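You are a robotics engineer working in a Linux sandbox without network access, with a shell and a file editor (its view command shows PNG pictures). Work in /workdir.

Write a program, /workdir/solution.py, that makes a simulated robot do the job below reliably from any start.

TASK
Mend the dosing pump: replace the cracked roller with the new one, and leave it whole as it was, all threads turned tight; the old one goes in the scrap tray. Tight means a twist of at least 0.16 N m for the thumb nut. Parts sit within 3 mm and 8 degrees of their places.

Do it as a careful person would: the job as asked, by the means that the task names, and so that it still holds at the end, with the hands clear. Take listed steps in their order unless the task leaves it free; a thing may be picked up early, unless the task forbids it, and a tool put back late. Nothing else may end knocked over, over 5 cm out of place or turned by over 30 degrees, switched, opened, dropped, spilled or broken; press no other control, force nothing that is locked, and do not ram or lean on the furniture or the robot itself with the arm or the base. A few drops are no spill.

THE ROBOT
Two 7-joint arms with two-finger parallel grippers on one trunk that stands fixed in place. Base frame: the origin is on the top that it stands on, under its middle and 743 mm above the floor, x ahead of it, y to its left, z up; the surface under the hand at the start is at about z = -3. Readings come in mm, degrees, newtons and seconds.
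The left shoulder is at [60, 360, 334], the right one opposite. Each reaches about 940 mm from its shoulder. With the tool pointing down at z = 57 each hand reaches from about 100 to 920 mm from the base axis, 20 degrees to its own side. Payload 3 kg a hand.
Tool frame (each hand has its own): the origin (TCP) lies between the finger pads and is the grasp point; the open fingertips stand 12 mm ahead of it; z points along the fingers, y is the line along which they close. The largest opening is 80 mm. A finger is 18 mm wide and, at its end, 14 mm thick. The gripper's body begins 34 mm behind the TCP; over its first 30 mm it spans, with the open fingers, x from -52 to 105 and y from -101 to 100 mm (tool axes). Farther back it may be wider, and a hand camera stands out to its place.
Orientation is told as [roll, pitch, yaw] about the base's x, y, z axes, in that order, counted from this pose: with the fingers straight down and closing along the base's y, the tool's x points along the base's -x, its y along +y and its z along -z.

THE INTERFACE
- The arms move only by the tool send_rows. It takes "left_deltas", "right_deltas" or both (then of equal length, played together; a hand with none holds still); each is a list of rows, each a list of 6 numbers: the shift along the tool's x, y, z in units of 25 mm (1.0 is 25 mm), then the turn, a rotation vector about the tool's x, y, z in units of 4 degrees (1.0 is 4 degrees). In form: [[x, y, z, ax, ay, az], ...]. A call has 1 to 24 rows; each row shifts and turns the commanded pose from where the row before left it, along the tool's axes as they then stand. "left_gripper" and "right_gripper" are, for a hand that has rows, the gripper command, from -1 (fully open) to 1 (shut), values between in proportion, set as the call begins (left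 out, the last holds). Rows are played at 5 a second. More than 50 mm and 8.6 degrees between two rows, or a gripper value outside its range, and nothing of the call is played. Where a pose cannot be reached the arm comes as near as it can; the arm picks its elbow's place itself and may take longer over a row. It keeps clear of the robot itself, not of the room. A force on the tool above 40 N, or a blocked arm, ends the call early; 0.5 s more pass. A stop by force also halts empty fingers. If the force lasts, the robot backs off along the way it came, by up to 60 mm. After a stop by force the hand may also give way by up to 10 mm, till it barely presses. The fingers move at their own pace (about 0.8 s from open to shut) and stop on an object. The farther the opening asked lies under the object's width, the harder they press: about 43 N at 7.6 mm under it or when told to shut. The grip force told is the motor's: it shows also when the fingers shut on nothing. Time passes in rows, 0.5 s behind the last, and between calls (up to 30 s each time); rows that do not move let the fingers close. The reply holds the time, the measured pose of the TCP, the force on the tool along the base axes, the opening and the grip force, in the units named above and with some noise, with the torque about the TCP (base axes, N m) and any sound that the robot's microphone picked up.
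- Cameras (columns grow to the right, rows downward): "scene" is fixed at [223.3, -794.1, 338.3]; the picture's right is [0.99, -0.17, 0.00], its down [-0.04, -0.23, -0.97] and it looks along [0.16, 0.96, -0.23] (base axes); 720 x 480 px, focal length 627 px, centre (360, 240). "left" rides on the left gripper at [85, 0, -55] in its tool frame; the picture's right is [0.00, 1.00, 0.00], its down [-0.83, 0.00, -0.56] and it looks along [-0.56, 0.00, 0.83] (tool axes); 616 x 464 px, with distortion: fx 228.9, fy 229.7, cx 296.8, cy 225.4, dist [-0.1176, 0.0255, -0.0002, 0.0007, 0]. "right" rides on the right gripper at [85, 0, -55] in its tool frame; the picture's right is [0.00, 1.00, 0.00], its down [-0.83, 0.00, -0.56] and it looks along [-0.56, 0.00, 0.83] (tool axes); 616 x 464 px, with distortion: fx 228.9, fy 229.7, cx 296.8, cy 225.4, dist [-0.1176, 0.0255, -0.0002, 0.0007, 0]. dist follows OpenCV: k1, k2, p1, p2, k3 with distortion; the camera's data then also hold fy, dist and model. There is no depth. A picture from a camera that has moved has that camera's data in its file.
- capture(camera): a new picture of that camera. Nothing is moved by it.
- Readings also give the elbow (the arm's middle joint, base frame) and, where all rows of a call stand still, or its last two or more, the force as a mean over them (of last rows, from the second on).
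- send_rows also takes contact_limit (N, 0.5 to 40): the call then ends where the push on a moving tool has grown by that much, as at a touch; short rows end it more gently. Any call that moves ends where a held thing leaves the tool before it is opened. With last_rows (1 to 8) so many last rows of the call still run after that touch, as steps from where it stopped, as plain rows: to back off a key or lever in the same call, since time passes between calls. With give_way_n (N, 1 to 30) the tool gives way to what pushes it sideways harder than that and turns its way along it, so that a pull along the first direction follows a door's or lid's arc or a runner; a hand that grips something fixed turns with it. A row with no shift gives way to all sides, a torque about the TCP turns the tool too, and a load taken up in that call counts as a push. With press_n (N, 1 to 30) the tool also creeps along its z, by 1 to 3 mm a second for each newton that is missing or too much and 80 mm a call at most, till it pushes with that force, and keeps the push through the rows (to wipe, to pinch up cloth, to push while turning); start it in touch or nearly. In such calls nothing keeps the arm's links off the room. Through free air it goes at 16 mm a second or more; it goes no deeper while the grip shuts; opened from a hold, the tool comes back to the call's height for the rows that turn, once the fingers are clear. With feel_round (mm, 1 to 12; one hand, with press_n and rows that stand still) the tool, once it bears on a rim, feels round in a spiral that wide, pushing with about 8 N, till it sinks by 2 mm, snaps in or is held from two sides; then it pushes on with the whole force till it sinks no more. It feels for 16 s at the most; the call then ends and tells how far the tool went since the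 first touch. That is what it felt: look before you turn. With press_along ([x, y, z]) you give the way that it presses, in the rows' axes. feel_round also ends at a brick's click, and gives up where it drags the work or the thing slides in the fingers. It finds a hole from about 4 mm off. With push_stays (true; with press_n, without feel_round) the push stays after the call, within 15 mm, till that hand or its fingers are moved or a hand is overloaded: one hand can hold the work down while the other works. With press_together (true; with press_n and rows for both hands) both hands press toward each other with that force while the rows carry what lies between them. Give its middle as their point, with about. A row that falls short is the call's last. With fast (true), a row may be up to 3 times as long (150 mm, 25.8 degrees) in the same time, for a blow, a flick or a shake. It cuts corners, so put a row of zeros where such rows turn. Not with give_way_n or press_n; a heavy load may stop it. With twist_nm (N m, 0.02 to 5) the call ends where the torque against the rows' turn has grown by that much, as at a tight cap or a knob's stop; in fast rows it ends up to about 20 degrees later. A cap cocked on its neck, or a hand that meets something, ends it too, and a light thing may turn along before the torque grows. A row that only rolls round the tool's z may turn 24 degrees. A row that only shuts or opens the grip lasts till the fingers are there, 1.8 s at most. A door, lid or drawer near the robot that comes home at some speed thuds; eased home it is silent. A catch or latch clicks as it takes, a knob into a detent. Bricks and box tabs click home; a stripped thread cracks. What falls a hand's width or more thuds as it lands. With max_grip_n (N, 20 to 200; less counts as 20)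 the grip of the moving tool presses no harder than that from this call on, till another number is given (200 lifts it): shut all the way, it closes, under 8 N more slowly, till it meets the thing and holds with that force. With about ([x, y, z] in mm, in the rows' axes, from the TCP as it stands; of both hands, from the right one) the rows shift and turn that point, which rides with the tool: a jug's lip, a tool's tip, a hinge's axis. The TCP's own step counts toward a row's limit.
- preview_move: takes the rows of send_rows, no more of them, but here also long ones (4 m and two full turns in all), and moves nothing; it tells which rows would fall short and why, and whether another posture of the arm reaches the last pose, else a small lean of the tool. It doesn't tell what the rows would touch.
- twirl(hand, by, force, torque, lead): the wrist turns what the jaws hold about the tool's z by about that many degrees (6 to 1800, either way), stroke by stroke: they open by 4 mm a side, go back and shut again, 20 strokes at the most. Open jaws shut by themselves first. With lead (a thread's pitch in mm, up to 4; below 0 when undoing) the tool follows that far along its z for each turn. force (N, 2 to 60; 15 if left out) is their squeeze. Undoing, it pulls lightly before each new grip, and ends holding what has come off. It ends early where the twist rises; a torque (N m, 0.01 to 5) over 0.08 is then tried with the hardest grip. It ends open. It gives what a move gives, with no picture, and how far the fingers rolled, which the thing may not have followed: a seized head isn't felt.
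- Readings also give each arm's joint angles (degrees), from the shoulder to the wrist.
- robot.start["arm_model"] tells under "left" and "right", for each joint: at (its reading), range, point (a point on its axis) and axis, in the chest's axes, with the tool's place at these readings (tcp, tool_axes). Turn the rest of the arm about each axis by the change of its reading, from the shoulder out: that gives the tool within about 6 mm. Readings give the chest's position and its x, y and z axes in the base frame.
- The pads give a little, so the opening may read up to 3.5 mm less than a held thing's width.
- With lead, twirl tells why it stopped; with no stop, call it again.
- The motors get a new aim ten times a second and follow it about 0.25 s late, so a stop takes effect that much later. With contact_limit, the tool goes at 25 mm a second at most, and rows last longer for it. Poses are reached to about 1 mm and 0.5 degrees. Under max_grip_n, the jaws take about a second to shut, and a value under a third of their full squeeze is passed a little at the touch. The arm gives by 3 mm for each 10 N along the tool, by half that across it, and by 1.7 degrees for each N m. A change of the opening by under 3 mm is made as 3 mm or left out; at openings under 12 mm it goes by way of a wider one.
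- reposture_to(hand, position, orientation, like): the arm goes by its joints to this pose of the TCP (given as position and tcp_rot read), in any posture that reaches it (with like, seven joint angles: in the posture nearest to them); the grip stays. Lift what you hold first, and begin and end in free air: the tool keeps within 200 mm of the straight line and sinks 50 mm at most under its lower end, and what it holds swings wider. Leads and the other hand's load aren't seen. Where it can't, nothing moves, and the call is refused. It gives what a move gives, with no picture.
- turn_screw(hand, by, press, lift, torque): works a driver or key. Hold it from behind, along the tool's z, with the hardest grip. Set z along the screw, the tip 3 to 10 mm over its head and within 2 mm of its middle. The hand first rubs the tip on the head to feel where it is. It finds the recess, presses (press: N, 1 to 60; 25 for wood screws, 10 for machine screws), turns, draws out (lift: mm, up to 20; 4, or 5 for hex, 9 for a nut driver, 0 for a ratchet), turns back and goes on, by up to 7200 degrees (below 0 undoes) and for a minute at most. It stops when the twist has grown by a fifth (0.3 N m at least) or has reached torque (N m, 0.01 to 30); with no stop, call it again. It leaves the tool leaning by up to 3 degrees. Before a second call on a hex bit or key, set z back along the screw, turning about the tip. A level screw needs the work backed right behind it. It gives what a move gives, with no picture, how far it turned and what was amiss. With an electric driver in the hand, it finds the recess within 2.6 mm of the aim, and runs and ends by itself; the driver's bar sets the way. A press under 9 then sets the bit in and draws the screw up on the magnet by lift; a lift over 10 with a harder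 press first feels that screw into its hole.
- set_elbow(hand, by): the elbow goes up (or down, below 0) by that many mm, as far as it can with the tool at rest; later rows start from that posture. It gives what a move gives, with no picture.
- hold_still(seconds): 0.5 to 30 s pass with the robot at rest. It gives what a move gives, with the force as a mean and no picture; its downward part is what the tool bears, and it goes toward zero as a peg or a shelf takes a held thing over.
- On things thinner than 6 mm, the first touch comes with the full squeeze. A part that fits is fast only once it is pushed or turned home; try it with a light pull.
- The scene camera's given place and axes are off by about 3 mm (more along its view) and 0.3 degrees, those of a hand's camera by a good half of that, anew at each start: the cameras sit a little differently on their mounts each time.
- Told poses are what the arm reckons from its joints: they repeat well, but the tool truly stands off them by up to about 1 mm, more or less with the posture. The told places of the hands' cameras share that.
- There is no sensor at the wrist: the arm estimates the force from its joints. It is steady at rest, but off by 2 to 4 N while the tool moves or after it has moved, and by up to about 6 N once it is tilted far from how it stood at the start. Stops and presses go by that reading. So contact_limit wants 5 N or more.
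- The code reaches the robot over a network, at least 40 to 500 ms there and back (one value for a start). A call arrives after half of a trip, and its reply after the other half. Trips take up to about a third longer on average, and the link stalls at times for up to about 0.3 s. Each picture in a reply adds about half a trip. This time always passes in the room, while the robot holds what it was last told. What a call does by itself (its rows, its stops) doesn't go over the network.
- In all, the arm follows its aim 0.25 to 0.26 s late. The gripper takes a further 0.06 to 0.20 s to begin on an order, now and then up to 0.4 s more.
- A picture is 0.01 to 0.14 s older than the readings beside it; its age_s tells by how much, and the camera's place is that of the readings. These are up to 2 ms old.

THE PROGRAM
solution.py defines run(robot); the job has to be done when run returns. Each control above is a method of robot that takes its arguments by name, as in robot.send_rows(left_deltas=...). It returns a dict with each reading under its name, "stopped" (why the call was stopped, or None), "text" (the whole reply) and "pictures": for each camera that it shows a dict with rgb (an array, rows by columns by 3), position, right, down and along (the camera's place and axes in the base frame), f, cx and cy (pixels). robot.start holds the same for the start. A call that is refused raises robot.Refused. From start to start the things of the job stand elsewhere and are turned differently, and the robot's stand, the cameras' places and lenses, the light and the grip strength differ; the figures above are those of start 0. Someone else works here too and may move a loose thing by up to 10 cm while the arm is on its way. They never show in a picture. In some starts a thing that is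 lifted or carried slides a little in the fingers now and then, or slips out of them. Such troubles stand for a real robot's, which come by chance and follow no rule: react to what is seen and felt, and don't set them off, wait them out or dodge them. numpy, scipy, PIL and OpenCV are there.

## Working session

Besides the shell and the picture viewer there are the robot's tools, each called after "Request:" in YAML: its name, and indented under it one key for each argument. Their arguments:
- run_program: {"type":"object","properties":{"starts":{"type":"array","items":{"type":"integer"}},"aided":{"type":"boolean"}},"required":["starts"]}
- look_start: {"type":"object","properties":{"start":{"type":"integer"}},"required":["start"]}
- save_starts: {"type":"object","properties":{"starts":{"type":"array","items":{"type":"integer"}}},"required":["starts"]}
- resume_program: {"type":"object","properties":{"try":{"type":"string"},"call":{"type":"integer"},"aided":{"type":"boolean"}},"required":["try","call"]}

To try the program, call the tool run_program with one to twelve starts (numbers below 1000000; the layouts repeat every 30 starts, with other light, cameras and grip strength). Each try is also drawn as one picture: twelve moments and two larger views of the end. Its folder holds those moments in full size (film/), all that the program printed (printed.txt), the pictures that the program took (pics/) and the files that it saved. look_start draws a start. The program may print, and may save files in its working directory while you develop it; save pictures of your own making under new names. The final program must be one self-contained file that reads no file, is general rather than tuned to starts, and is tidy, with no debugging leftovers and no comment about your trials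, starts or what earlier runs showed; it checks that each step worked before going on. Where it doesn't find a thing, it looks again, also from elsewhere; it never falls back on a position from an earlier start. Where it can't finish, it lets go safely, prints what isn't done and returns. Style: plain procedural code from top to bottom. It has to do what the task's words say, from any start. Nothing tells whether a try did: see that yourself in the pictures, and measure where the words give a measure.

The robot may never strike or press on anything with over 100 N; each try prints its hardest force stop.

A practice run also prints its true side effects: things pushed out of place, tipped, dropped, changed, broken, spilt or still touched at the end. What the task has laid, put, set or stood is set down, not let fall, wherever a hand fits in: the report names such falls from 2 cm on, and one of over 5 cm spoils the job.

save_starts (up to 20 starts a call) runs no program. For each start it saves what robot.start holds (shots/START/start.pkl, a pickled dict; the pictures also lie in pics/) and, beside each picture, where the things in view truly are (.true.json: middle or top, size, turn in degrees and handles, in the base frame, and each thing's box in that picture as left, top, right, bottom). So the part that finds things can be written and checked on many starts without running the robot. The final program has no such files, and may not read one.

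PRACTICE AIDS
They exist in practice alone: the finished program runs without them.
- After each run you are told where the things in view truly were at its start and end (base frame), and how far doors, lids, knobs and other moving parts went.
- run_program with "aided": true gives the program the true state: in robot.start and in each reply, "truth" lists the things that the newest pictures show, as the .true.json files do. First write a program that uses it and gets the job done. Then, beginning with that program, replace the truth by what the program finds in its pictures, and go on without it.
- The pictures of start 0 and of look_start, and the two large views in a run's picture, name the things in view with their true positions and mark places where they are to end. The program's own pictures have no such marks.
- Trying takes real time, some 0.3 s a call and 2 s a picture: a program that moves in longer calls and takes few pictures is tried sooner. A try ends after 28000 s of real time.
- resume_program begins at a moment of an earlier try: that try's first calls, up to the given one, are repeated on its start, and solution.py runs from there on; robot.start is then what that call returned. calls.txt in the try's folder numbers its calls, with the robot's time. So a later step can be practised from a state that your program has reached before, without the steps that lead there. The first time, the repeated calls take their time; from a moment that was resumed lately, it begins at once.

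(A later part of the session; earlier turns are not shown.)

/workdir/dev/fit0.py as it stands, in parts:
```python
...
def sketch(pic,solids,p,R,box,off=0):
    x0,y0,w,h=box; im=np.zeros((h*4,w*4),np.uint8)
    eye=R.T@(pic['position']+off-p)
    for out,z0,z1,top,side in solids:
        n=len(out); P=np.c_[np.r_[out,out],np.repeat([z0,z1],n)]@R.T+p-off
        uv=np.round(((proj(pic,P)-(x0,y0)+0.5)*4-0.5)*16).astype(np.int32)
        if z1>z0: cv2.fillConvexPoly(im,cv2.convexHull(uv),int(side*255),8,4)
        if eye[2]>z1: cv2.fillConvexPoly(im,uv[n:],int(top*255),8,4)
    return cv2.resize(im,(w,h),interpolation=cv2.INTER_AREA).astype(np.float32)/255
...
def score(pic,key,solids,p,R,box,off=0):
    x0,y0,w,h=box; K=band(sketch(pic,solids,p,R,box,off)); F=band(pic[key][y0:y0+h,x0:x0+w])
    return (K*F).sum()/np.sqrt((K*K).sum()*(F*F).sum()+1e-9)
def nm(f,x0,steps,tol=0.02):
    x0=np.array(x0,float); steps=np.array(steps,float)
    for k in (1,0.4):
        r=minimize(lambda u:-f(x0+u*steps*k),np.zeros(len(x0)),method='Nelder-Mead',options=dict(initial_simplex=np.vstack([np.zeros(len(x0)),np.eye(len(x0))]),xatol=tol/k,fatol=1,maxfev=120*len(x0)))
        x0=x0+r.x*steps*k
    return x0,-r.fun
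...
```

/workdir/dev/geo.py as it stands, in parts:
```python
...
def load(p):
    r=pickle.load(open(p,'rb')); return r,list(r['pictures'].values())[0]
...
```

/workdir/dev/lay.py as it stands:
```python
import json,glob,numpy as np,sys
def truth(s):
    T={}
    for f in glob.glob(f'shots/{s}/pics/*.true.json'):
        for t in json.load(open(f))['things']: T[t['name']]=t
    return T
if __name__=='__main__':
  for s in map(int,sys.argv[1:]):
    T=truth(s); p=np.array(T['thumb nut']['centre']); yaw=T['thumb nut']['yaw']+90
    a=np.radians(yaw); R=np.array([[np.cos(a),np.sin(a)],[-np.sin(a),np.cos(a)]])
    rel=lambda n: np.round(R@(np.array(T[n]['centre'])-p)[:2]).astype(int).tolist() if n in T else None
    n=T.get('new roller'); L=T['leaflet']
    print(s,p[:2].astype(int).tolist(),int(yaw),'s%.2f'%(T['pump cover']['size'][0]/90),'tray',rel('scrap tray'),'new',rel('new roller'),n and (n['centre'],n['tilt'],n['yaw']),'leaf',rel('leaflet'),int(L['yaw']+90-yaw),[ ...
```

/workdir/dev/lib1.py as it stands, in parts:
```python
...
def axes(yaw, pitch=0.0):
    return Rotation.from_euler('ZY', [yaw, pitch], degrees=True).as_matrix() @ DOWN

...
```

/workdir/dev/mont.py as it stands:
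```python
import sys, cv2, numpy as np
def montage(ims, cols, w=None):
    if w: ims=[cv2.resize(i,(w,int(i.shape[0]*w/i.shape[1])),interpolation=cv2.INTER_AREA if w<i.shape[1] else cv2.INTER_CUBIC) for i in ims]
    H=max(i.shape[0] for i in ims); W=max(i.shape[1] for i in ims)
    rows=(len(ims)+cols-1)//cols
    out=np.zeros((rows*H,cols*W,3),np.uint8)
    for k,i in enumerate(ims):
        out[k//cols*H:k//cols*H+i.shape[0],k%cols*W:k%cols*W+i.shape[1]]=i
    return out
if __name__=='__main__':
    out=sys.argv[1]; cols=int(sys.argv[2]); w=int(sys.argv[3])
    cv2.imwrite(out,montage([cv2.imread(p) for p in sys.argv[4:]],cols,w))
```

```bash
mkdir -p /workdir/dev/src; cd /workdir/dev/src; cat > a_base.py <<'E'
"""Replace the cracked roller of the dosing pump.

The left arm does the job, guided by its hand camera, while the right arm is parked.
Cover, thumb nut and rotor plate come off and are laid on the table, the cracked roller
goes into the scrap tray, the new one onto its pin, and the pump is put together again.

Lengths are in mm, angles in degrees. The sizes given here are nominal: they are
multiplied by the scale that the jaws measure at the cover's knob.
"""
import itertools
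import re
from types import SimpleNamespace

import cv2
import numpy as np
from scipy.optimize import minimize
from scipy.spatial.transform import Rotation

AXES = np.eye(3)
UP = AXES[2]
TOOL_DOWN = np.diag([-1.0, 1.0, -1.0])
STILL = [0.0] * 6

SHOULDER = np.array([60.0, 360.0, 0.0])
CAMERA = np.array([85.0, 0.0, -55.0])   # in the tool's axes
FINGERTIP = 12.0                        # ahead of the TCP
YAW_RANGE = (-225.0, 75.0)              # what the wrist allows
PITCH_RANGE = (-30.0, 45.0)             # what the hand's body allows close to the table
BODY_ROW = 380                          # below this row a picture shows the gripper's body

BOX_TOP, RING_TOP, PIN_TOP, STUD_TOP, COVER_TOP = 49.5, 60.0, 81.0, 97.0, 110.0
PIN_CIRCLE = 18.5
THREAD_PITCH = 1.25
NUT_TORQUE = 0.25                       # N m; tight is 0.16
LEAFLET_LEAN = 56.0

CELL = 3.0                              # of the map of the table
MAP_X, MAP_Y = np.meshgrid(np.arange(90, 700, CELL), np.arange(-520, 580, CELL), indexing="ij")

job = SimpleNamespace()                 # all that is known about the robot and the room


class Trouble(Exception):
    """A step didn't work out."""


# ---------------------------------------------------------------- geometry

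def norm(vector):
    return float(np.linalg.norm(vector))


def wrap(angle, about=0.0, period=360.0):
    return (angle - about + period / 2) % period - period / 2 + about


def heading(vector):
    return float(np.degrees(np.arctan2(vector[1], vector[0])))


def toward(angle):
    return np.array([np.cos(np.radians(angle)), np.sin(np.radians(angle)), 0.0])


def tilt_of(axis):
    return float(np.degrees(np.arccos(np.clip(axis[2], -1, 1))))


def turned(yaw, pitch=0.0):
    return Rotation.from_euler("ZY", [yaw, pitch], degrees=True).as_matrix()


def tool_axes(yaw, pitch):
    """A positive pitch raises the camera's side of the hand."""
    return turned(yaw, pitch) @ TOOL_DOWN


def at_height(point, z):
    return np.array([point[0], point[1], z], float)


def ramp(values, zero, one):
    return np.clip((values - zero) / (one - zero), 0, 1)


def blur(image, sigma):
    return cv2.GaussianBlur(image, (0, 0), sigma)


# ---------------------------------------------------------------- the parts

def disc(radius, low, high, shade=1.0, end_shade=None, at=(0, 0)):
    """A round piece of a part, with the shades that it has in the part's colour map."""
    angles = np.linspace(0, 2 * np.pi, 36, endpoint=False)
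    return prism(radius * np.c_[np.cos(angles), np.sin(angles)] + at, low, high, shade, end_shade)


def prism(outline, low, high, shade=1.0, end_shade=None):
    corners = np.c_[np.tile(outline, (2, 1)), np.repeat([low, high], len(outline))]
    return corners, shade, shade if end_shade is None else end_shade


def make_part(name, colour, pieces, body, width, tip, seat_height):
    """The origin of a part is the middle of the cylinder that it is gripped by.

    pieces: how it looks, from the bottom up. body: the cylinders (radius, low, high) that it fills.
    width: the opening that the jaws read on it. tip: where the fingertips stand along its axis.
    seat_height: of its origin over the table when it is fitted.
    """
    return SimpleNamespace(name=name, colour=colour, pieces=pieces, body=body, width=width, tip=tip,
                           seat_height=seat_height, foot=-body[0][1], radius=body[0][0],
                           p=None, R=AXES, seat=None, seat_yaw=0.0, fitted=False, grip_yaw=0.0)


def make_roller(name, colour, side_shade):
    pieces = [disc(3.4, -11, -11, 0), disc(10, -11, 11, side_shade, 1), disc(3.4, 11, 11, 0)]
    return make_part(name, colour, pieces, [(10, -11, 11)], 18.4, -1.0, 64.0)


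def make_parts():
    arms = []
    for angle in (0, 120, 240):
        along, across = PIN_CIRCLE * toward(angle)[:2], 5.3 * toward(angle + 90)[:2]
        arms += [prism([across, -across, along - across, along + across], -7.5, -3.5),
                 disc(7.3, -7.5, -3.3, at=along), disc(3.3, -3.3, -3.3, 0, at=along)]
    job.cover = make_part("cover", "dark", [disc(45, -13, -13, -0.3), disc(10, -12, -6), disc(14.15, -6, 6)],
                          [(45, -72.5, -12), (14.5, -12, 6)], 27.9, -10.5, 122.0)
    job.nut = make_part("thumb nut", "yellow", [disc(14.1, -7.5, 7.5)], [(14.5, -7.5, 7.5)], 27.9, -5.5, 95.5)
    job.plate = make_part("rotor plate", "red", arms + [disc(11, -7.5, 6.5)],
                          [(26, -7.5, -3), (11, -3, 7.5)], 20.5, -1.1, 82.5)
    job.old = make_roller("cracked roller", "brown", 1.0)
    job.new = make_roller("new roller", "pale", 0.65)
    job.ring = make_part("ring", "blue", [disc(41.5, -10, 0), disc(36.3, 0, 0, 0)], [(42, -10, 0)], 0, 0, RING_TOP)
    job.parts = [job.cover, job.nut, job.plate, job.old, job.new]


def height(nominal):
    return job.table + nominal * job.scale


def lowest(part, R):
    """How far the part reaches under its origin in the attitude R."""
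    upright = R[2, 2]
    return job.scale * max(radius * np.sqrt(max(0, 1 - upright ** 2)) - min(low * upright, high * upright)
                           for radius, low, high in part.body)


# ---------------------------------------------------------------- room to move

def block(middle, R, half):
    """An obstacle: a box by its three half sizes, or a cylinder by its radius and half height."""
    return np.asarray(middle, float), R, np.asarray(half, float)


def standing(place, yaw, half, top):
    return block(at_height(place, (job.table + top) / 2), turned(yaw), [*half, (top - job.table) / 2])


def part_blocks(part):
    return [block(part.p + part.R[:, 2] * job.scale * (low + high) / 2, part.R,
                  job.scale * np.array([radius, (high - low) / 2])) for radius, low, high in part.body]


def pump_blocks():
    s, yaw = job.scale, job.pump_yaw
    return [standing(job.pump, yaw, [58 * s, 73 * s], height(BOX_TOP)),
            standing(job.pump, yaw, [59 * s, 88 * s], height(4)),
            standing(job.pump + 64 * s * toward(yaw), yaw, [9, 18], height(BOX_TOP)),
            standing(job.pump, yaw, [42 * s], height(RING_TOP)),
            standing(job.pump, yaw, [29 * s], height(PIN_TOP)),
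            standing(job.pump, yaw, [5], height(STUD_TOP))]


def tray_blocks():
    walls = []
    for side in range(4):
        yaw, half = job.tray.yaw + 90 * side, np.roll(job.tray.half, side)
        walls.append(standing(job.tray.p + (half[0] - 3) * toward(yaw), yaw, [5, half[1] + 2], height(28)))
    return walls


def obstacles(but=None):
    blocks = pump_blocks() + job.leaflet + (tray_blocks() if job.tray else [])
    for part in job.parts:
        if part.p is not None and part is not but and part is not job.held:
            blocks += part_blocks(part)
    return blocks


def gap(points, blocks):
    """The least distance from the points to the blocks; negative inside."""
    least = np.inf
    for middle, R, half in blocks:
        local = np.abs((np.atleast_2d(points) - middle) @ R)
        if len(half) == 2:
            local = np.c_[np.hypot(local[:, 0], local[:, 1]), local[:, 2]]
        local = local - half
        least = min(least, (np.linalg.norm(np.maximum(local, 0), axis=1) + np.minimum(local.max(1), 0)).min())
    return least


def finger_boxes(opening):
    inner = opening / 2
    return [((-9, 9), (side * inner, side * (inner + thick)), span) for side in (-1, 1)
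            for thick, span in ((14, (-9, FINGERTIP)), (21, (-17, -9)), (27, (-36, -17)))]


def hand_points(opening):
    """Points on the skin of the hand and wrist, in the tool's axes."""
    boxes = finger_boxes(opening) + [((-23, 23), (-101, 101), (-55, -35)), ((-33, 33), (-101, 101), (-112, -55)),
                                     ((-52, -25), (-15, 15), (-85, -47)), ((33, 106), (-14, 14), (-90, -54)),
                                     ((-46, 46), (-46, 46), (-240, -112))]
    points = []
    for spans in boxes:
        step = 12 if spans[2][1] > -55 else 25
        grid = np.stack(np.meshgrid(*[np.linspace(a, b, int(abs(b - a) / step) + 2) for a, b in spans]), -1)
        skin = np.ones(grid.shape[:3], bool)
        skin[1:-1, 1:-1, 1:-1] = False
        points.append(grid[skin])
    return np.vstack(points)


def held_points():
    """Points on the rims of the part in the hand, in the tool's axes."""
    rims = np.vstack([disc(*cylinder)[0][::2] for cylinder in job.held.body])
    return job.scale * rims @ job.hold.R.T + job.hold.p


def placed(points, pose):
    p, yaw, pitch = pose
    return points @ tool_axes(yaw, pitch).T + p


def in_sight(eye, point, margin=0.0):
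    return gap(np.linspace(point, eye, 60), pump_blocks() + job.leaflet) > margin


E
cat > b_see.py <<'E'
# ---------------------------------------------------------------- pictures

def make_view(picture, R, opening):
    """Adds colour maps, from 0 to 1, to a picture. The white of the gripper's body sets the balance."""
    rgb = blur(picture["rgb"].astype(np.float32), 0.7) + 3
    rgb /= rgb[410:450, 100:500].mean((0, 1))
    red, green, blue = np.log(rgb).transpose(2, 0, 1)
    table = ramp(blur(green - red, 0.8), 0.03, 0.15)
    light = np.log(rgb.mean(2))
    light -= np.median(light[:BODY_ROW][table[:BODY_ROW] >= np.percentile(table[:BODY_ROW], 80)])
    view = dict(picture, tool=R, table=table, light=light, warmth=red - green,
                yellow=ramp(green - blue, 0.3, 0.7) * ramp(red - green, 0.75, 0.55),
                red=ramp(red - green, 0.45, 0.8),
                blue=ramp(blue - red, 0.25, 0.6),
                brown=ramp(red - green, 0.05, 0.25) * ramp(red - green, 0.9, 0.6) * ramp(green - blue, 1.1, 0.6),
                dark=ramp(light, 0.3, -0.9),
                pale=0.7 * ramp(light, -0.1, 1.1) + 0.3 * (1 - table))
    view["open"] = np.ones(light.shape, np.float32)
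    view["open"][BODY_ROW:] = 0
    for _, across, along in finger_boxes(opening + 1):
        face = np.array(list(itertools.product([9], across, along)))
        pixels = project(view, (face - CAMERA) @ R.T + picture["position"])
        cv2.fillConvexPoly(view["open"], cv2.convexHull(pixels.round().astype(np.int32)), 0)
    return view


def eye_of(view):
    return view["position"] + view["tool"] @ job.camera_error


def project(view, points):
    rays = np.atleast_2d(points) - eye_of(view)
    depth = np.maximum(rays @ view["along"], 1.0)
    x, y = np.clip(rays @ view["right"] / depth, -3, 3), np.clip(rays @ view["down"] / depth, -3, 3)
    k1, k2, p1, p2, k3 = view["dist"]
    r2 = x * x + y * y
    radial = 1 + r2 * (k1 + r2 * (k2 + r2 * k3))
    return np.c_[view["f"] * (x * radial + 2 * p1 * x * y + p2 * (r2 + 2 * x * x)) + view["cx"],
                 view["fy"] * (y * radial + p1 * (r2 + 2 * y * y) + 2 * p2 * x * y) + view["cy"]]


def ray_through(view, pixel):
    lens = np.array([[view["f"], 0, view["cx"]], [0, view["fy"], view["cy"]], [0, 0, 1]])
    x, y = cv2.undistortPointsIter(np.array([[pixel]], float), lens, np.array(view["dist"], float), None, None,
                                   (cv2.TERM_CRITERIA_COUNT, 30, 0))[0, 0]
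    ray = x * np.array(view["right"]) + y * np.array(view["down"]) + view["along"]
    return ray / norm(ray)


def sample(view, colour, points):
    """A colour map at points in the room; zero where the hand hides them."""
    pixels = project(view, np.reshape(points, (-1, 3))).astype(np.float32).reshape(len(points), -1, 2)
    return cv2.remap(view[colour] * view["open"], pixels, None, cv2.INTER_LINEAR)


def from_above(view, colour, z):
    return sample(view, colour, np.dstack([MAP_X, MAP_Y, np.full(MAP_X.shape, z)]))


def peaks(response, count, apart):
    """The places and values of the highest peaks in a map of the table."""
    response, found = response.copy(), []
    for _ in range(count):
        cell = np.unravel_index(response.argmax(), response.shape)
        found.append((np.array([MAP_X[cell], MAP_Y[cell], 0.0]), float(response[cell])))
        response[np.hypot(MAP_X - MAP_X[cell], MAP_Y - MAP_Y[cell]) < apart] = -np.inf
    return found


def patch(yaw, along, across):
    """A filter for maps of the table: the mean over a turned rectangle."""
    reach = np.ceil(np.hypot(np.abs(along).max(), np.abs(across).max()) / CELL)
    x, y = CELL * np.mgrid[-reach:reach + 1, -reach:reach + 1]
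    u, v, _ = np.tensordot(turned(yaw).T, [x, y, 0 * x], 1)
    inside = (u >= along[0]) & (u <= along[1]) & (v >= across[0]) & (v <= across[1])
    return (inside / inside.sum()).astype(np.float32)


def mean_over(image, yaw, along, across):
    return cv2.filter2D(image, -1, patch(yaw, along, across), borderType=cv2.BORDER_REPLICATE)


# ---------------------------------------------------------------- matching parts with pictures

def window(part, view, p, R, margin):
    """The rows and columns that the part covers, or None if it is out of the picture."""
    pixels = project(view, job.scale * np.vstack([piece[0] for piece in part.pieces]) @ R.T + p)
    size = (view["open"].shape[1], BODY_ROW)
    low, high = np.clip([pixels.min(0) - margin, pixels.max(0) + margin], 0, size).astype(int)
    middle = project(view, p)[0]
    if min(*middle, *(size - middle)) < 5 or not view["open"][int(middle[1]), int(middle[0])]:
        return None
    return slice(low[1], high[1]), slice(low[0], high[0])


def edges(image):
    return blur(image, 0.7) - blur(image, 2.5)


def sketch(part, view, p, R, area):
    """The edges that the part would show in its colour map."""
    rows, columns = area
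    size = (columns.stop - columns.start, rows.stop - rows.start)
    canvas = np.zeros((3 * size[1], 3 * size[0]), np.float32)
    level = (eye_of(view) - p) @ R[:, 2] / job.scale
    for corners, shade, end_shade in part.pieces[::1 if level > 0 else -1]:
        pixels = project(view, job.scale * corners @ R.T + p) - (columns.start, rows.start)
        pixels = (16 * (3 * pixels + 1)).round().astype(np.int32)
        cv2.fillConvexPoly(canvas, cv2.convexHull(pixels), shade, shift=4)
        if end_shade != shade and not corners[0, 2] < level < corners[-1, 2]:
            cv2.fillConvexPoly(canvas, np.split(pixels, 2)[int(level > 0)], end_shade, shift=4)
    return edges(cv2.resize(canvas, size, interpolation=cv2.INTER_AREA)) * view["open"][area]


def edges_seen(view, colour):
    if colour + " edges" not in view:
        view[colour + " edges"] = edges(view[colour]) * view["open"]
    return view[colour + " edges"]


def likeness(part, view, p, R):
    """How well the picture shows the part in that pose, up to 1."""
    area = window(part, view, p, R, 8)
    if area is None:
        return 0.0
    drawn, seen = sketch(part, view, p, R, area), edges_seen(view, part.colour)[area]
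    near = np.minimum(blur(np.abs(drawn), 1.5) / 0.05, 1)
    return float((drawn * seen).sum() / np.sqrt((drawn ** 2).sum() * (near * (seen ** 2 + 4e-4)).sum() + 1e-9))


def line_of_sight(part, view, p, R, reach):
    """The ray to the part's origin, searched for within reach of p."""
    area = window(part, view, p, R, 5)
    if area is None:
        return None
    pad = int(reach * view["f"] / norm(p - eye_of(view))) + 1
    seen = np.pad(edges_seen(view, part.colour), pad)
    seen = seen[area[0].start:area[0].stop + 2 * pad, area[1].start:area[1].stop + 2 * pad]
    shift = cv2.minMaxLoc(cv2.matchTemplate(seen, sketch(part, view, p, R, area), cv2.TM_CCORR))[3]
    return ray_through(view, project(view, p)[0] + shift - pad)


def triangulate(part, views, p, R, reach):
    """Where the lines of sight meet; where they leave it open, the height of p is kept."""
    normal, target = np.diag([1e-6, 1e-6, 0.004]), np.diag([1e-6, 1e-6, 0.004]) @ p
    for view in views:
        ray = line_of_sight(part, view, p, R, reach)
        if ray is not None:
            across = AXES - np.outer(ray, ray)
            normal, target = normal + across, target + across @ eye_of(view)
    return np.linalg.solve(normal, target)


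def climb(score, count):
    """The highest score near zero, for arguments that matter in steps of about one."""
    best = np.zeros(count)
    for size in (1.0, 0.4):
        simplex = best + size * np.vstack([np.zeros(count), np.eye(count)])
        best = minimize(lambda u: -score(u), best, method="Nelder-Mead",
                        options=dict(initial_simplex=simplex, xatol=0.04, fatol=1, maxfev=60 * count)).x
    return best


def refine(part, views, p, R, shifts, turns=()):
    """The best pose near (p, R) by the given shifts and turns, and its likeness in each view."""
    shifts, turns = np.reshape(shifts, (-1, 3)), np.reshape(turns, (-1, 3))

    def pose(u):
        turn = Rotation.from_rotvec(4 * u[len(shifts):] @ turns, degrees=True).as_matrix()
        return p + u[:len(shifts)] @ shifts, turn @ R

    best = climb(lambda u: sum(likeness(part, view, *pose(u)) for view in views), len(shifts) + len(turns))
    return *pose(best), [likeness(part, view, *pose(best)) for view in views]


def attitudes(part):
    """The ways in which a loose part may rest."""
    yaw = heading(part.R[:, 0]) if part.R[2, 2] > 0.7 else part.seat_yaw
    if part is job.plate:
        return [turned(yaw + turn) for turn in range(-60, 60, 15)]
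    return [turned(yaw)] + [turned(way, 90) for way in range(0, 360 if part is job.cover else 180, 30)]


def rough_poses(part, views, place, support, reach):
    """(likeness, p, R) for each attitude of a part near that place, the best first."""
    poses = []
    for R in attitudes(part):
        p = triangulate(part, views, at_height(place, support + lowest(part, R)), R, reach)
        poses.append((np.mean([likeness(part, view, p, R) for view in views]), p, R))
    return sorted(poses, key=lambda pose: -pose[0])


def exact_pose(part, views, place, support, reach):
    """(p, R, likeness in each view) of a part near that place."""
    fits = []
    for _, p, R in rough_poses(part, views, place, support, reach)[:2]:
        turns = R.T if part is job.plate else R.T[:2]
        fits.append(refine(part, views, p, R, AXES, turns))
    p, R, likes = max(fits, key=lambda fit: sum(fit[2]))
    if R[2, 2] < 0 and len(part.body) == 1:
        R = R @ TOOL_DOWN
    return p, R, likes


def support_at(place):
    """The height of what a part would lie on."""
    return height(BOX_TOP) if gap(at_height(place, height(25)), pump_blocks()[:1]) < 0 else job.table


def sightings(part, views):
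    """The places where the pictures seem to show a loose part, the likeliest first."""
    size = min(part.width, 22) / CELL
    others = [pin for pin in job.pins if part is job.new and norm(pin - part.seat) > 1]
    seeds, found = [], []
    for view, support, rise in itertools.product(views, (job.table, height(BOX_TOP)), {part.foot, part.radius}):
        plan = from_above(view, part.colour, support + rise)
        for place, _ in peaks(blur(plan, 0.25 * size) - blur(plan, size), 14, 25):
            point = at_height(place, support + rise)
            if support_at(place) == support and in_sight(eye_of(view), point) and \
                    all(norm(point - seed) > 10 for seed in seeds):
                seeds.append(point)
    for seed in seeds:
        seen = [view for view in views if in_sight(eye_of(view), seed) and window(part, view, seed, AXES, 0)]
        like, p, R = rough_poses(part, seen, seed, support_at(seed), 8)[0]
        resting = -12 < p[2] - lowest(part, R) - support_at(p) < 25
        if like > 0.4 and resting and all(norm(p - pin) > 12 for pin in others):
            found.append((like * min(len(seen), 3) ** 0.3, p))
    places = []
    for _, p in sorted(found, key=lambda item: -item[0]):
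        if all(norm(p - other) > 20 for other in places):
            places.append(p)
    return places


# ---------------------------------------------------------------- the things that stand on the table

def map_table(views):
    """Marks where the bare table is seen in any of the pictures."""
    bare = np.max([blur(from_above(view, "table", job.table), 0.7) for view in views], 0)
    job.taken = ramp(bare, 0.7, 0.4).astype(np.float32)


def find_pump(views):
    """Looks for the pump's footprint with the cover's knob over it. Tells whether it was found."""
    yaws = np.arange(-30, 31, 3)
    fits = np.array([2.3 * mean_over(job.taken, yaw, (-58, 58), (-86, 86))
                     - 2.3 * mean_over(job.taken, yaw, (-80, 80), (-108, 108)) for yaw in yaws])
    found = []
    for place, value in peaks(fits.max(0), 3, 80):
        p = triangulate(job.cover, views, at_height(place, height(job.cover.seat_height)), AXES, 20)
        like = np.mean(sorted(likeness(job.cover, view, p, AXES) for view in views)[-3:])
        if value > 0.5 and like > 0.3 and abs(p[2] - height(job.cover.seat_height)) < 30:
            found.append((like + value, p))
    if found:
        job.cover.p = max(found, key=lambda item: item[0])[1]
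        job.pump = at_height(job.cover.p, 0)
        near = np.hypot(MAP_X - job.pump[0], MAP_Y - job.pump[1]) < 10
        job.pump_yaw = float(yaws[fits[:, near].max(1).argmax()])
    return bool(found)


def find_leaflet():
    """The leaflet's foot is the long straight end of the bare table behind the pump; it leans back from there."""
    behind = MAP_X > job.pump[0] + 75
    feet = []
    for yaw in np.arange(-40, 41, 2):
        step = mean_over(job.taken, yaw, (1, 12), (-180, 180)) - mean_over(job.taken, yaw, (-12, -1), (-180, 180))
        feet.append((*peaks(step * behind, 1, 0)[0], yaw))
    place, value, yaw = max(feet, key=lambda foot: foot[1])
    job.leaflet = []
    if value > 0.5:
        along = np.arange(-330, 331, CELL)
        line = place + 8 * toward(yaw) + along[:, None] * toward(yaw + 90)
        cells = ((line[:, 1::-1] - (MAP_Y[0, 0], MAP_X[0, 0])) / CELL).astype(np.float32)[None]
        bare = along[cv2.remap(job.taken, cells, None, cv2.INTER_LINEAR)[0] < 0.5]
        right, left = max(bare[bare < -150], default=-330), min(bare[bare > 150], default=330)
        R = turned(yaw, -LEAFLET_LEAN)
        foot = at_height(place, job.table) + (left + right) / 2 * toward(yaw + 90)
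        job.leaflet = [block(foot + R @ [190, 0, -100], R, [190, (left - right) / 2, 100])]


def find_tray(views):
    """Looks for the yellow scrap tray. Tells whether it was found."""
    seen = np.sum([from_above(view, "open", height(14)) for view in views], 0)
    yellow = np.sum([from_above(view, "yellow", height(14)) for view in views], 0) > 0.5 * np.maximum(seen, 1)
    outlines = cv2.findContours(yellow.astype(np.uint8), cv2.RETR_EXTERNAL, cv2.CHAIN_APPROX_NONE)[0]
    if not outlines:
        return False
    (column, row), size, angle = cv2.minAreaRect(max(outlines, key=cv2.contourArea))
    half = (np.array(size) + 1) * CELL / 2
    if half.min() < 38 or half.max() > 80:
        return False
    job.tray = SimpleNamespace(p=np.array([MAP_X[0, 0] + row * CELL, MAP_Y[0, 0] + column * CELL, 0]),
                               yaw=90 - angle, half=half)
    return True


E
cd ..; cat > off.py <<'E'
import sys,pickle,time,glob,json,numpy as np,cv2
sys.path.insert(0,'/workdir/dev')
from mont import montage
from lay import truth
for f in sorted(glob.glob('/workdir/dev/src/[a-y]_*.py')): exec(compile(open(f).read(),f,'exec'))
def reset():
    job.__dict__.clear(); job.scale=1.0; job.table=0.0; job.camera_error=np.zeros(3); job.held=None; job.tray=None; job.pins=[]; job.leaflet=[]; make_parts()
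def pv(path):
    r=pickle.load(open(path,'rb')); pic=list(r['pictures'].values())[0]
    R=Rotation.from_euler('xyz',r['left_tcp_rot'],degrees=True).as_matrix()@TOOL_DOWN
    v=make_view(pic,R,r['left_width']); v['truth']={t['name']:t for t in r.get('truth') or []}; v['tcp']=np.array(r['left_position']); return v
def overlay(part,v,p,R,sc=3,m=14):
    a=window(part,v,p,R,m)
    if a is None: return np.zeros((10,10,3),np.uint8)
    im=cv2.resize(v['rgb'][a][...,::-1].copy(),None,fx=sc,fy=sc,interpolation=cv2.INTER_CUBIC)
    for c,_,_ in part.pieces:
        uv=(project(v,job.scale*c@R.T+p)-(a[1].start,a[0].start)+.5)*sc-.5
        cv2.polylines(im,[cv2.convexHull((uv*16).astype(np.int32))],True,(0,255,0),1,cv2.LINE_AA,4)
    return im
E
cat > t8.py <<'E'
from off import *
ims=[]
for s in range(1,13):
    reset(); t0=time.time(); T=truth(s)
    V=[pv(f'runs/016_start{s}/s{i}.pkl') for i in range(4)]
    for v in V: T.update(v['truth'])
    map_table(V); ok=find_pump(V); t1=time.time()
    find_leaflet(); find_tray(V); t2=time.time()
    S=sightings(job.new,V); t3=time.time()
    L=T['leaflet']; m,R,h=job.leaflet[0]; foot=m-R@[190,0,-100]; ly=L['yaw']+90; tf=np.array(L['centre'])-L['size'][1]/2*toward(ly)
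    print(s,ok,'pump',np.round(job.cover.p-[*T['thumb nut']['centre'][:2],T['pump cover']['foot_top_z'][1]-6],0),int(job.pump_yaw-T['thumb nut']['yaw']-90),
      'leaf',np.round(turned(ly).T@(foot-tf),0)[:2],round(heading(R[:,0])-ly),round(2*h[1]-L['size'][0]),'tray',np.round(job.tray.p-T['scrap tray']['centre'])[:2],np.round(job.tray.half),round(wrap(job.tray.yaw-T['scrap tray']['yaw'],0,90)),
      'new',[np.round(p-T['new roller']['centre']).astype(int).tolist() for p in S[:3]],len(S),'%.1f %.1f %.1f'%(t1-t0,t2-t1,t3-t2))
    ims.append(np.dstack([(job.taken*255).astype(np.uint8)]*3))
cv2.imwrite('m.png',montage(ims,4))
E
python t8.py
```

```text
1 True pump [-1. -0.  3.] -1 leaf [-1.  1.] 0 11 tray [ 1. -3.] [68. 51.] 0 new [[-1, -1, 2], [67, 28, 4], [337, -66, 2]] 6 0.3 0.4 1.1
2 True pump [ 1. -0. -2.] -1 leaf [ 0. -3.] 0 9 tray [3. 5.] [66. 51.] -1 new [[3, -2, -4], [-29, 26, -6], [57, 159, -3]] 6 0.3 0.3 1.1
3 True pump [ 1. -0. -1.] 1 leaf [1. 4.] -1 10 tray [ 1. -4.] [70. 52.] 1 new [[1, 0, 2], [-84, -43, -9], [11, -55, -5]] 5 0.3 0.3 1.0
4 True pump [ 2. -2. -0.] -2 leaf [-1.  2.] -1 11 tray [2. 1.] [51. 64.] 1 new [[2, -1, 1], [96, -366, 2]] 2 0.3 0.4 0.9
5 True pump [-1. -1.  1.] 0 leaf [-1. -5.] 0 10 tray [ 1. -2.] [66. 53.] 0 new [[-1, -2, -1], [42, -56, -4], [152, -26, -2]] 6 0.3 0.4 1.0
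6 True pump [-1.  1.  4.] 1 leaf [-2.  0.] 1 10 tray [1. 2.] [64. 51.] 0 new [[1, 1, 2], [25, -160, 7], [95, -321, -1]] 4 0.3 0.4 1.0
7 True pump [-0. -2.  3.] 1 leaf [-1. -3.] -1 8 tray [ 0. -3.] [51. 68.] -2 new [[0, -2, -1], [97, -347, -6], [145, -147, -2]] 6 0.3 0.4 1.1
8 True pump [-1. -1.  1.] -1 leaf [-3.  1.] 0 11 tray [1. 1.] [63. 53.] 0 new [[0, 0, 0], [-179, -363, -7], [35, -468, -4]] 5 0.3 0.4 0.8
9 True pump [-1. -2. -1.] 0 leaf [-5. -3.] 1 6 tray [-0.  3.] [63. 51.] 0 new [[0, -1, -3], [148, 200, -2], [-129, 228, 7]] 4 0.3 0.4 1.2
10 True pump [-2. -3.  3.] -1 leaf [-3. -4.] 0 11 tray [0. 2.] [50. 69.] -1 new [[-1, -3, 1], [50, -188, -3], [203, -120, 1]] 7 0.3 0.4 0.9
11 True pump [-0. -3.  4.] 2 leaf [-0. -4.] -1 7 tray [-1. -7.] [69. 54.] 0 new [[0, -4, 2], [-73, -132, -7], [-156, 19, 2]] 7 0.3 0.4 1.2Traceback (most recent call last):
  File "/workdir/dev/t8.py", line 8, in <module>
    find_leaflet(); find_tray(V); t2=time.time()
    ~~~~~~~~~~~~^^
  File "/workdir/dev/src/b_see.py", line 264, in find_leaflet
    behind = MAP_X > job.pump[0] + 75
                     ^^^^^^^^
AttributeError: 'types.SimpleNamespace' object has no attribute 'pump'
```

View /workdir/dev/m.png

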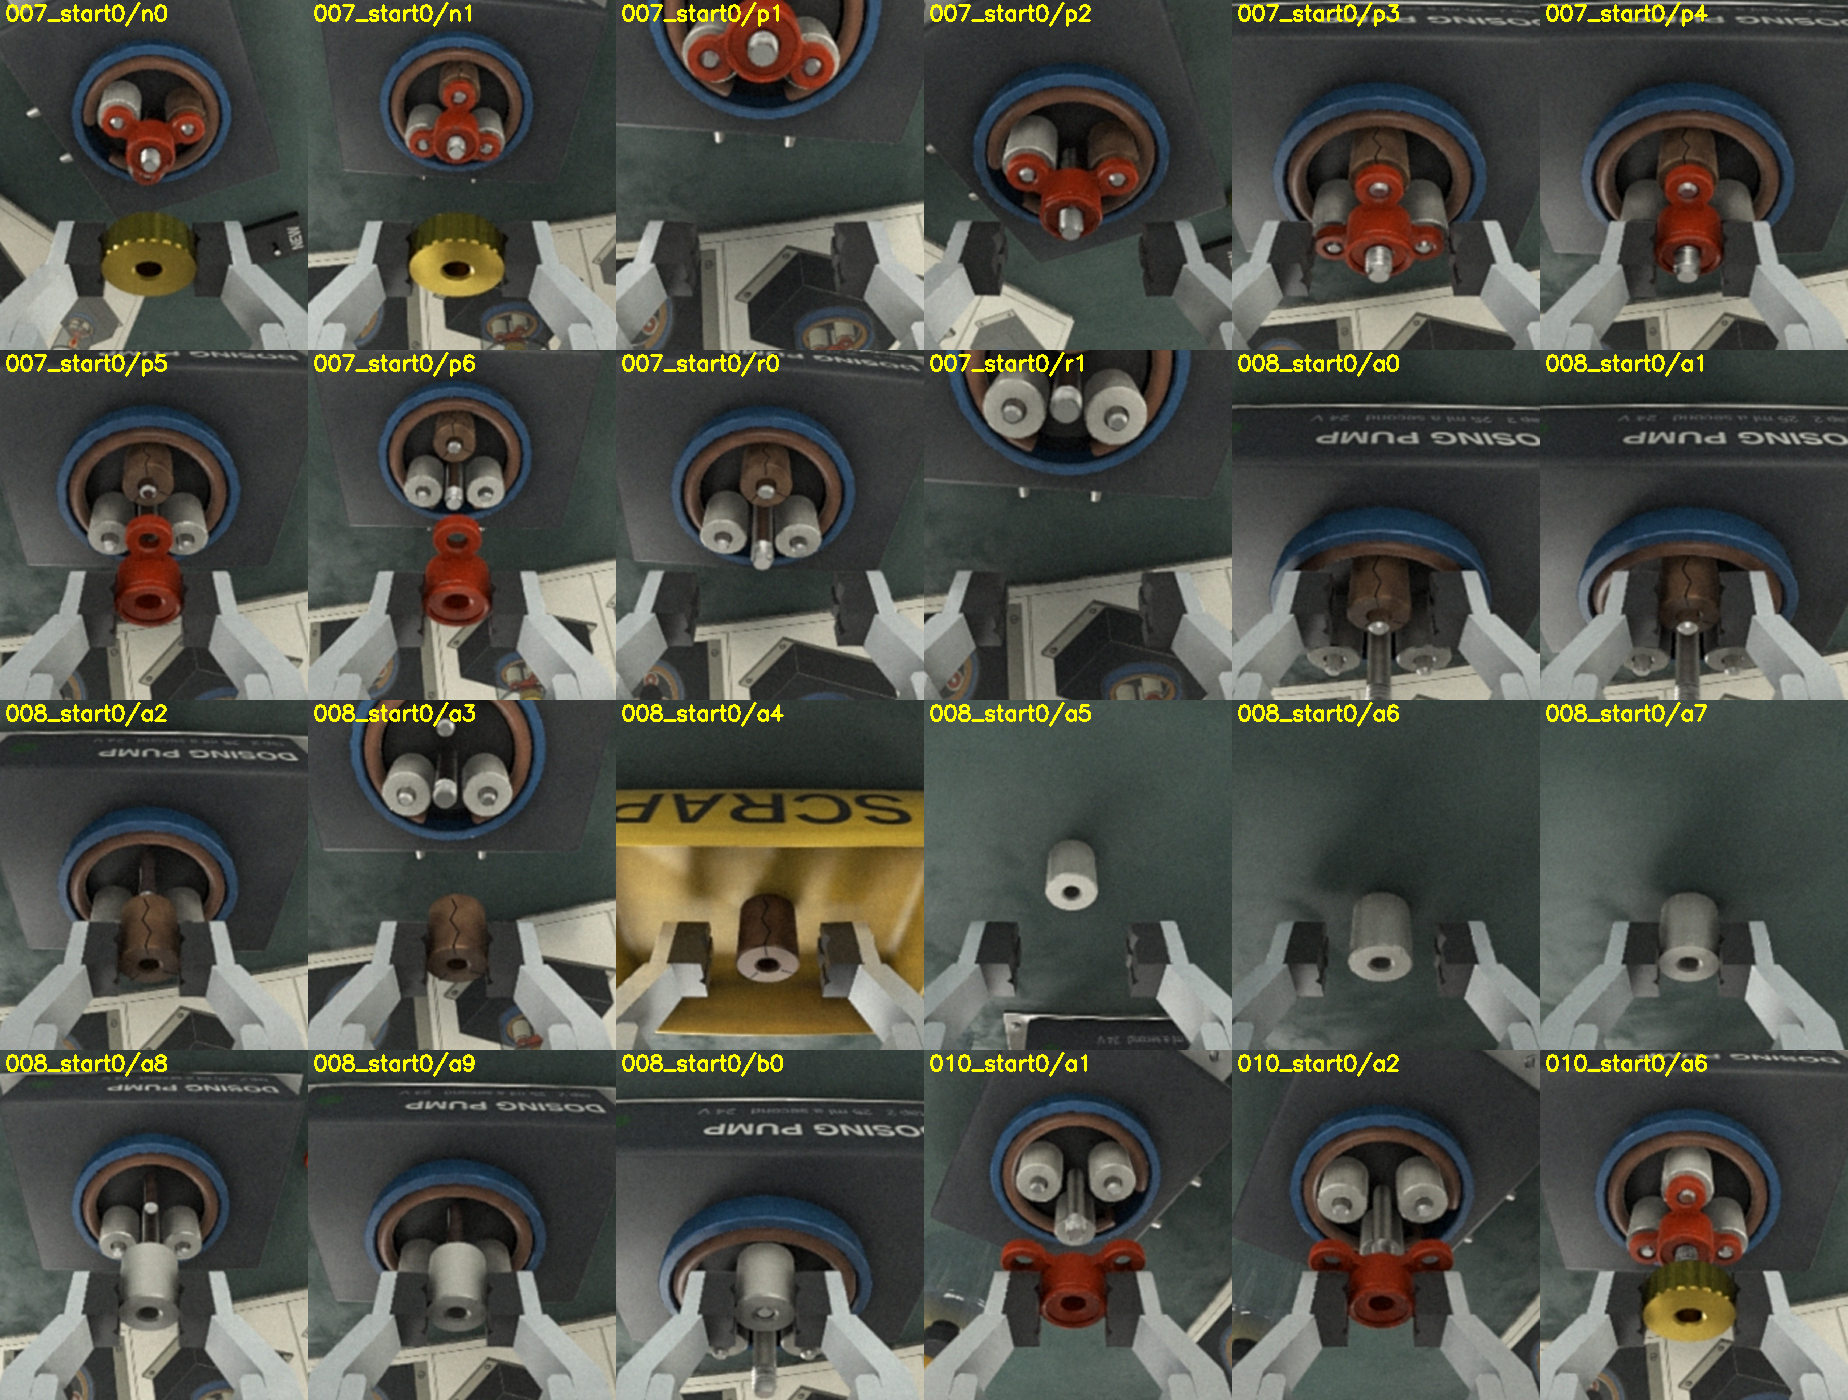

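```bash
cd /workdir/dev; cat > t9.py <<'E'
from off import *
ims=[]
for s in (12,2,6,9):
    reset(); T=truth(s)
    views=[pv(f'runs/016_start{s}/s{i}.pkl') for i in range(4)]
    map_table(views)
    yaws = np.arange(-30, 31, 3)
    fits = np.array([2.3 * mean_over(job.taken, yaw, (-58, 58), (-86, 86))- 2.3 * mean_over(job.taken, yaw, (-80, 80), (-108, 108)) for yaw in yaws])
    for place, value in peaks(fits.max(0), 3, 80):
        p = triangulate(job.cover, views, at_height(place, height(job.cover.seat_height)), AXES, 20)
        print(s,place,round(value,2),p.round(),np.round([likeness(job.cover, view, p, AXES) for view in views],2),T['thumb nut']['centre'])
    ims.append(np.dstack([(job.taken*255).astype(np.uint8)]*3))
cv2.imwrite('m.png',montage(ims,4))
E
python t9.py
```

```text
12 [ 288. -184.    0.] 0.7 [ 284. -183.  110.] [ 0.02  0.08 -0.01  0.  ] [274.0, 118.0, 86.0]
12 [  99. -361.    0.] 0.6 [  99. -361.  122.] [0. 0. 0. 0.] [274.0, 118.0, 86.0]
12 [ 99. 350.   0.] 0.59 [ 99. 350. 122.] [0. 0. 0. 0.] [274.0, 118.0, 86.0]
2 [312.  23.   0.] 0.85 [310.  25. 108.] [0.5  0.39 0.36 0.33] [309.0, 25.0, 86.0]
2 [ 285. -274.    0.] 0.65 [ 282. -251.  138.] [ 0.    0.01 -0.06  0.  ] [309.0, 25.0, 86.0]
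2 [105. 350.   0.] 0.62 [105. 350. 122.] [0. 0. 0. 0.] [309.0, 25.0, 86.0]
6 [333. 107.   0.] 0.81 [331. 106. 112.] [0.46 0.48 0.34 0.44] [332.0, 105.0, 84.0]
6 [ 297. -193.    0.] 0.65 [ 302. -182.  133.] [-0.01  0.   -0.02 -0.01] [332.0, 105.0, 84.0]
6 [  99. -358.    0.] 0.58 [  99. -358.  122.] [0. 0. 0. 0.] [332.0, 105.0, 84.0]
9 [375.  71.   0.] 0.75 [374.  71. 110.] [0.46 0.49 0.4  0.57] [375.0, 73.0, 86.0]
9 [ 357. -226.    0.] 0.66 [ 356. -218.  123.] [-0.    0.03 -0.04  0.01] [375.0, 73.0, 86.0]
9 [ 102. -352.    0.] 0.57 [ 102. -352.  122.] [0. 0. 0. 0.] [375.0, 73.0, 86.0]
```

```bash
cd /workdir/dev; cat > t9.py <<'E'
from off import *
ims=[]
for s in (12,2,6,9):
    reset(); T=truth(s)
    views=[pv(f'runs/016_start{s}/s{i}.pkl') for i in range(4)]
    map_table(views)
    ims.append(np.dstack([(job.taken*255).astype(np.uint8)]*3))
    if s==12: V=views
for v in V: ims.append(cv2.resize(np.dstack([(v['table']*255).astype(np.uint8)]*3),(367,276)))
for v in V: ims.append(cv2.resize(v['rgb'][...,::-1],(367,276)))
cv2.imwrite('m.png',montage(ims,4))
E
python t9.py
```

```text
(no output)
```

View /workdir/dev/m.png

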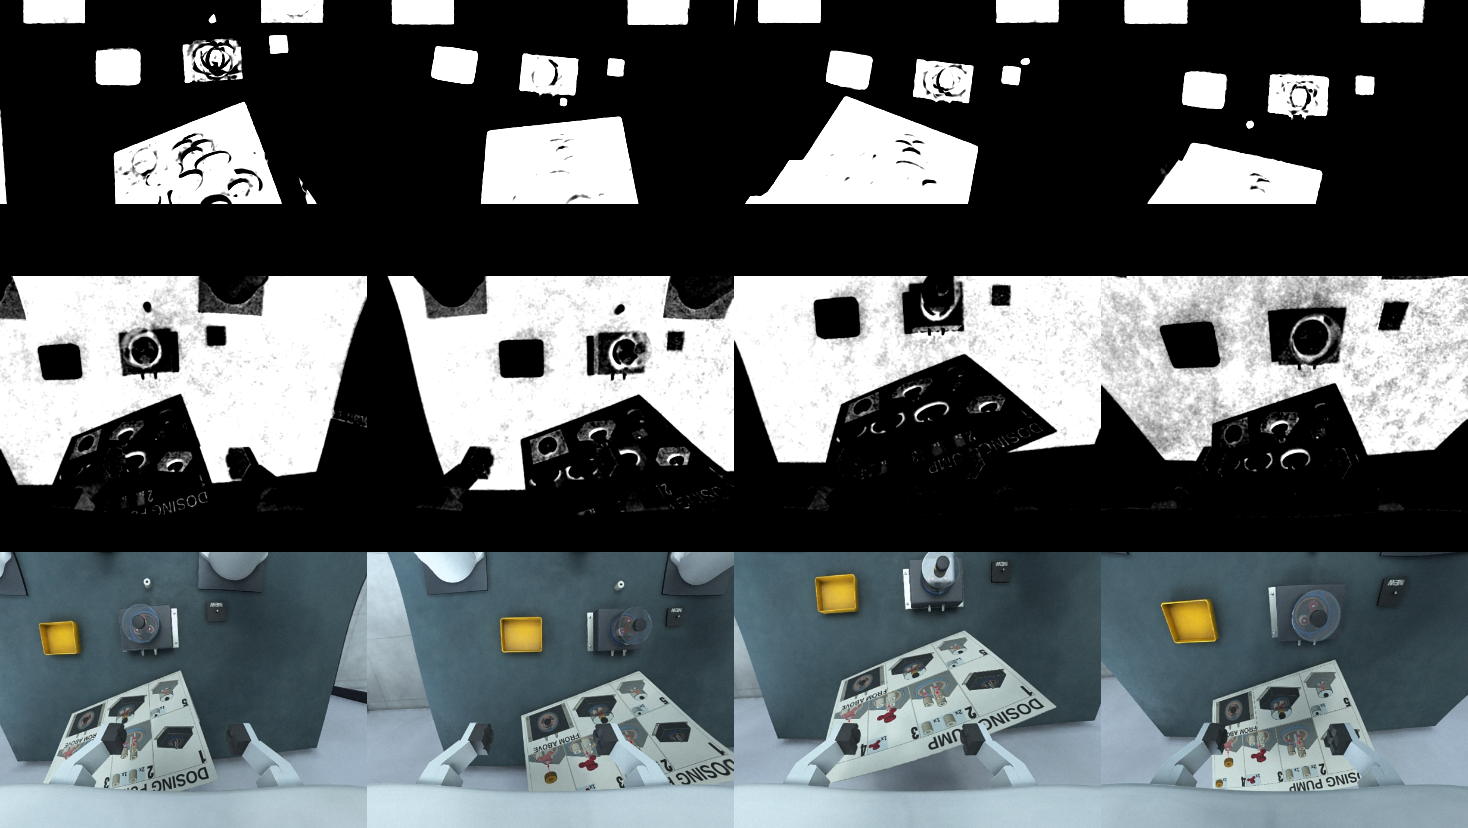

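```bash
cd /workdir/dev; cat > t10.py <<'E'
from off import *
for s in (1,4,9,10,12):
    out=[]
    for n in ('s0','s1','s2','s3','k1','c0','h1','h3','r0'):
        r=pickle.load(open(f'runs/016_start{s}/{n}.pkl','rb')); im=blur(r['pictures']['left']['rgb'].astype(np.float32),2)+3
        w=im[410:450,100:500].mean((0,1)); l=np.log(im[:280]); a=(l[...,1]-l[...,0]).ravel(); b=(l[...,2]-l[...,1]).ravel()
        k=a>np.percentile(a,60)
        out.append('%5.2f %5.2f/%5.2f %5.2f'%(np.log(w[1]/w[0]),np.log(w[2]/w[1]),np.median(a[k]),np.median(b[k])))
    print(s,' | '.join(out))
print()
import glob
from PIL import Image
rows=[]
for s in range(40):
    im=blur(np.array(Image.open(glob.glob(f'shots/{s}/pics/*left.png')[0]).convert('RGB')).astype(np.float32),2)+3
    w=im[410:450,100:500].mean((0,1)); l=np.log(im[:200]/w); a=(l[...,1]-l[...,0]).ravel(); b=(l[...,2]-l[...,1]).ravel(); k=a>np.percentile(a,60)
    rows.append('%.2f,%.2f'%(np.median(a[k]),np.median(b[k])))
print(' '.join(rows))
E
python t10.py
```

```text
1  0.06  0.10/ 0.25  0.05 |  0.05  0.09/ 0.24  0.05 |  0.06  0.10/ 0.24  0.05 |  0.08  0.11/ 0.25  0.05 |  0.11  0.11/ 0.24  0.05 |  0.09  0.10/ 0.23  0.04 |  0.09  0.11/ 0.25  0.05 |  0.07  0.09/ 0.25  0.05 |  0.09  0.11/ 0.25  0.05
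4 -0.05 -0.01/ 0.15 -0.03 | -0.05 -0.01/ 0.15 -0.03 | -0.05 -0.01/ 0.15 -0.04 | -0.03 -0.00/ 0.15 -0.04 | -0.01 -0.01/ 0.15 -0.03 | -0.02  0.00/ 0.14 -0.04 | -0.02 -0.00/ 0.15 -0.03 | -0.04 -0.01/ 0.15 -0.03 | -0.02  0.00/ 0.15 -0.03
9 -0.02  0.04/ 0.16  0.05 | -0.02  0.04/ 0.15  0.06 | -0.02  0.04/ 0.15  0.05 | -0.01  0.06/ 0.16  0.06 |  0.02  0.07/ 0.16  0.05 |  0.00  0.06/ 0.14  0.05 | -0.00  0.06/ 0.15  0.05 | -0.00  0.06/ 0.16  0.05 | -0.01  0.05/ 0.14  0.06
10  0.03 -0.03/ 0.21 -0.01 |  0.02 -0.04/ 0.21 -0.02 |  0.02 -0.03/ 0.21 -0.01 |  0.03 -0.04/ 0.22 -0.01 |  0.05 -0.03/ 0.21 -0.01 |  0.04 -0.03/ 0.20 -0.02 |  0.03 -0.03/ 0.21 -0.00 |  0.02 -0.05/ 0.21 -0.00 |  0.04 -0.03/ 0.21 -0.00
12  0.11  0.05/ 0.28  0.09 |  0.11  0.04/ 0.28  0.09 |  0.11  0.04/ 0.28  0.09 |  0.13  0.06/ 0.28  0.09 |  0.15  0.05/ 0.28  0.09 |  0.14  0.05/ 0.27  0.09 |  0.15  0.06/ 0.29  0.09 |  0.13  0.05/ 0.28  0.09 |  0.14  0.06/ 0.29  0.10

0.16,-0.03 0.17,-0.06 0.22,-0.07 0.27,-0.11 0.18,-0.03 0.25,-0.08 0.20,-0.10 0.25,-0.06 0.15,0.01 0.16,-0.01 0.18,0.03 0.21,-0.06 0.16,0.04 0.18,-0.11 0.16,-0.03 0.20,0.02 0.18,-0.04 0.21,-0.04 0.16,0.04 0.16,-0.06 0.19,0.00 0.20,-0.01 0.16,0.02 0.24,-0.00 0.19,0.05 0.14,-0.08 0.24,-0.03 0.19,-0.06 0.23,0.08 0.26,-0.03 0.16,0.02 0.26,0.05 0.16,-0.02 0.21,-0.02 0.17,-0.01 0.20,-0.10 0.20,-0.05 0.16,0.05 0.28,-0.11 0.27,-0.10
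```

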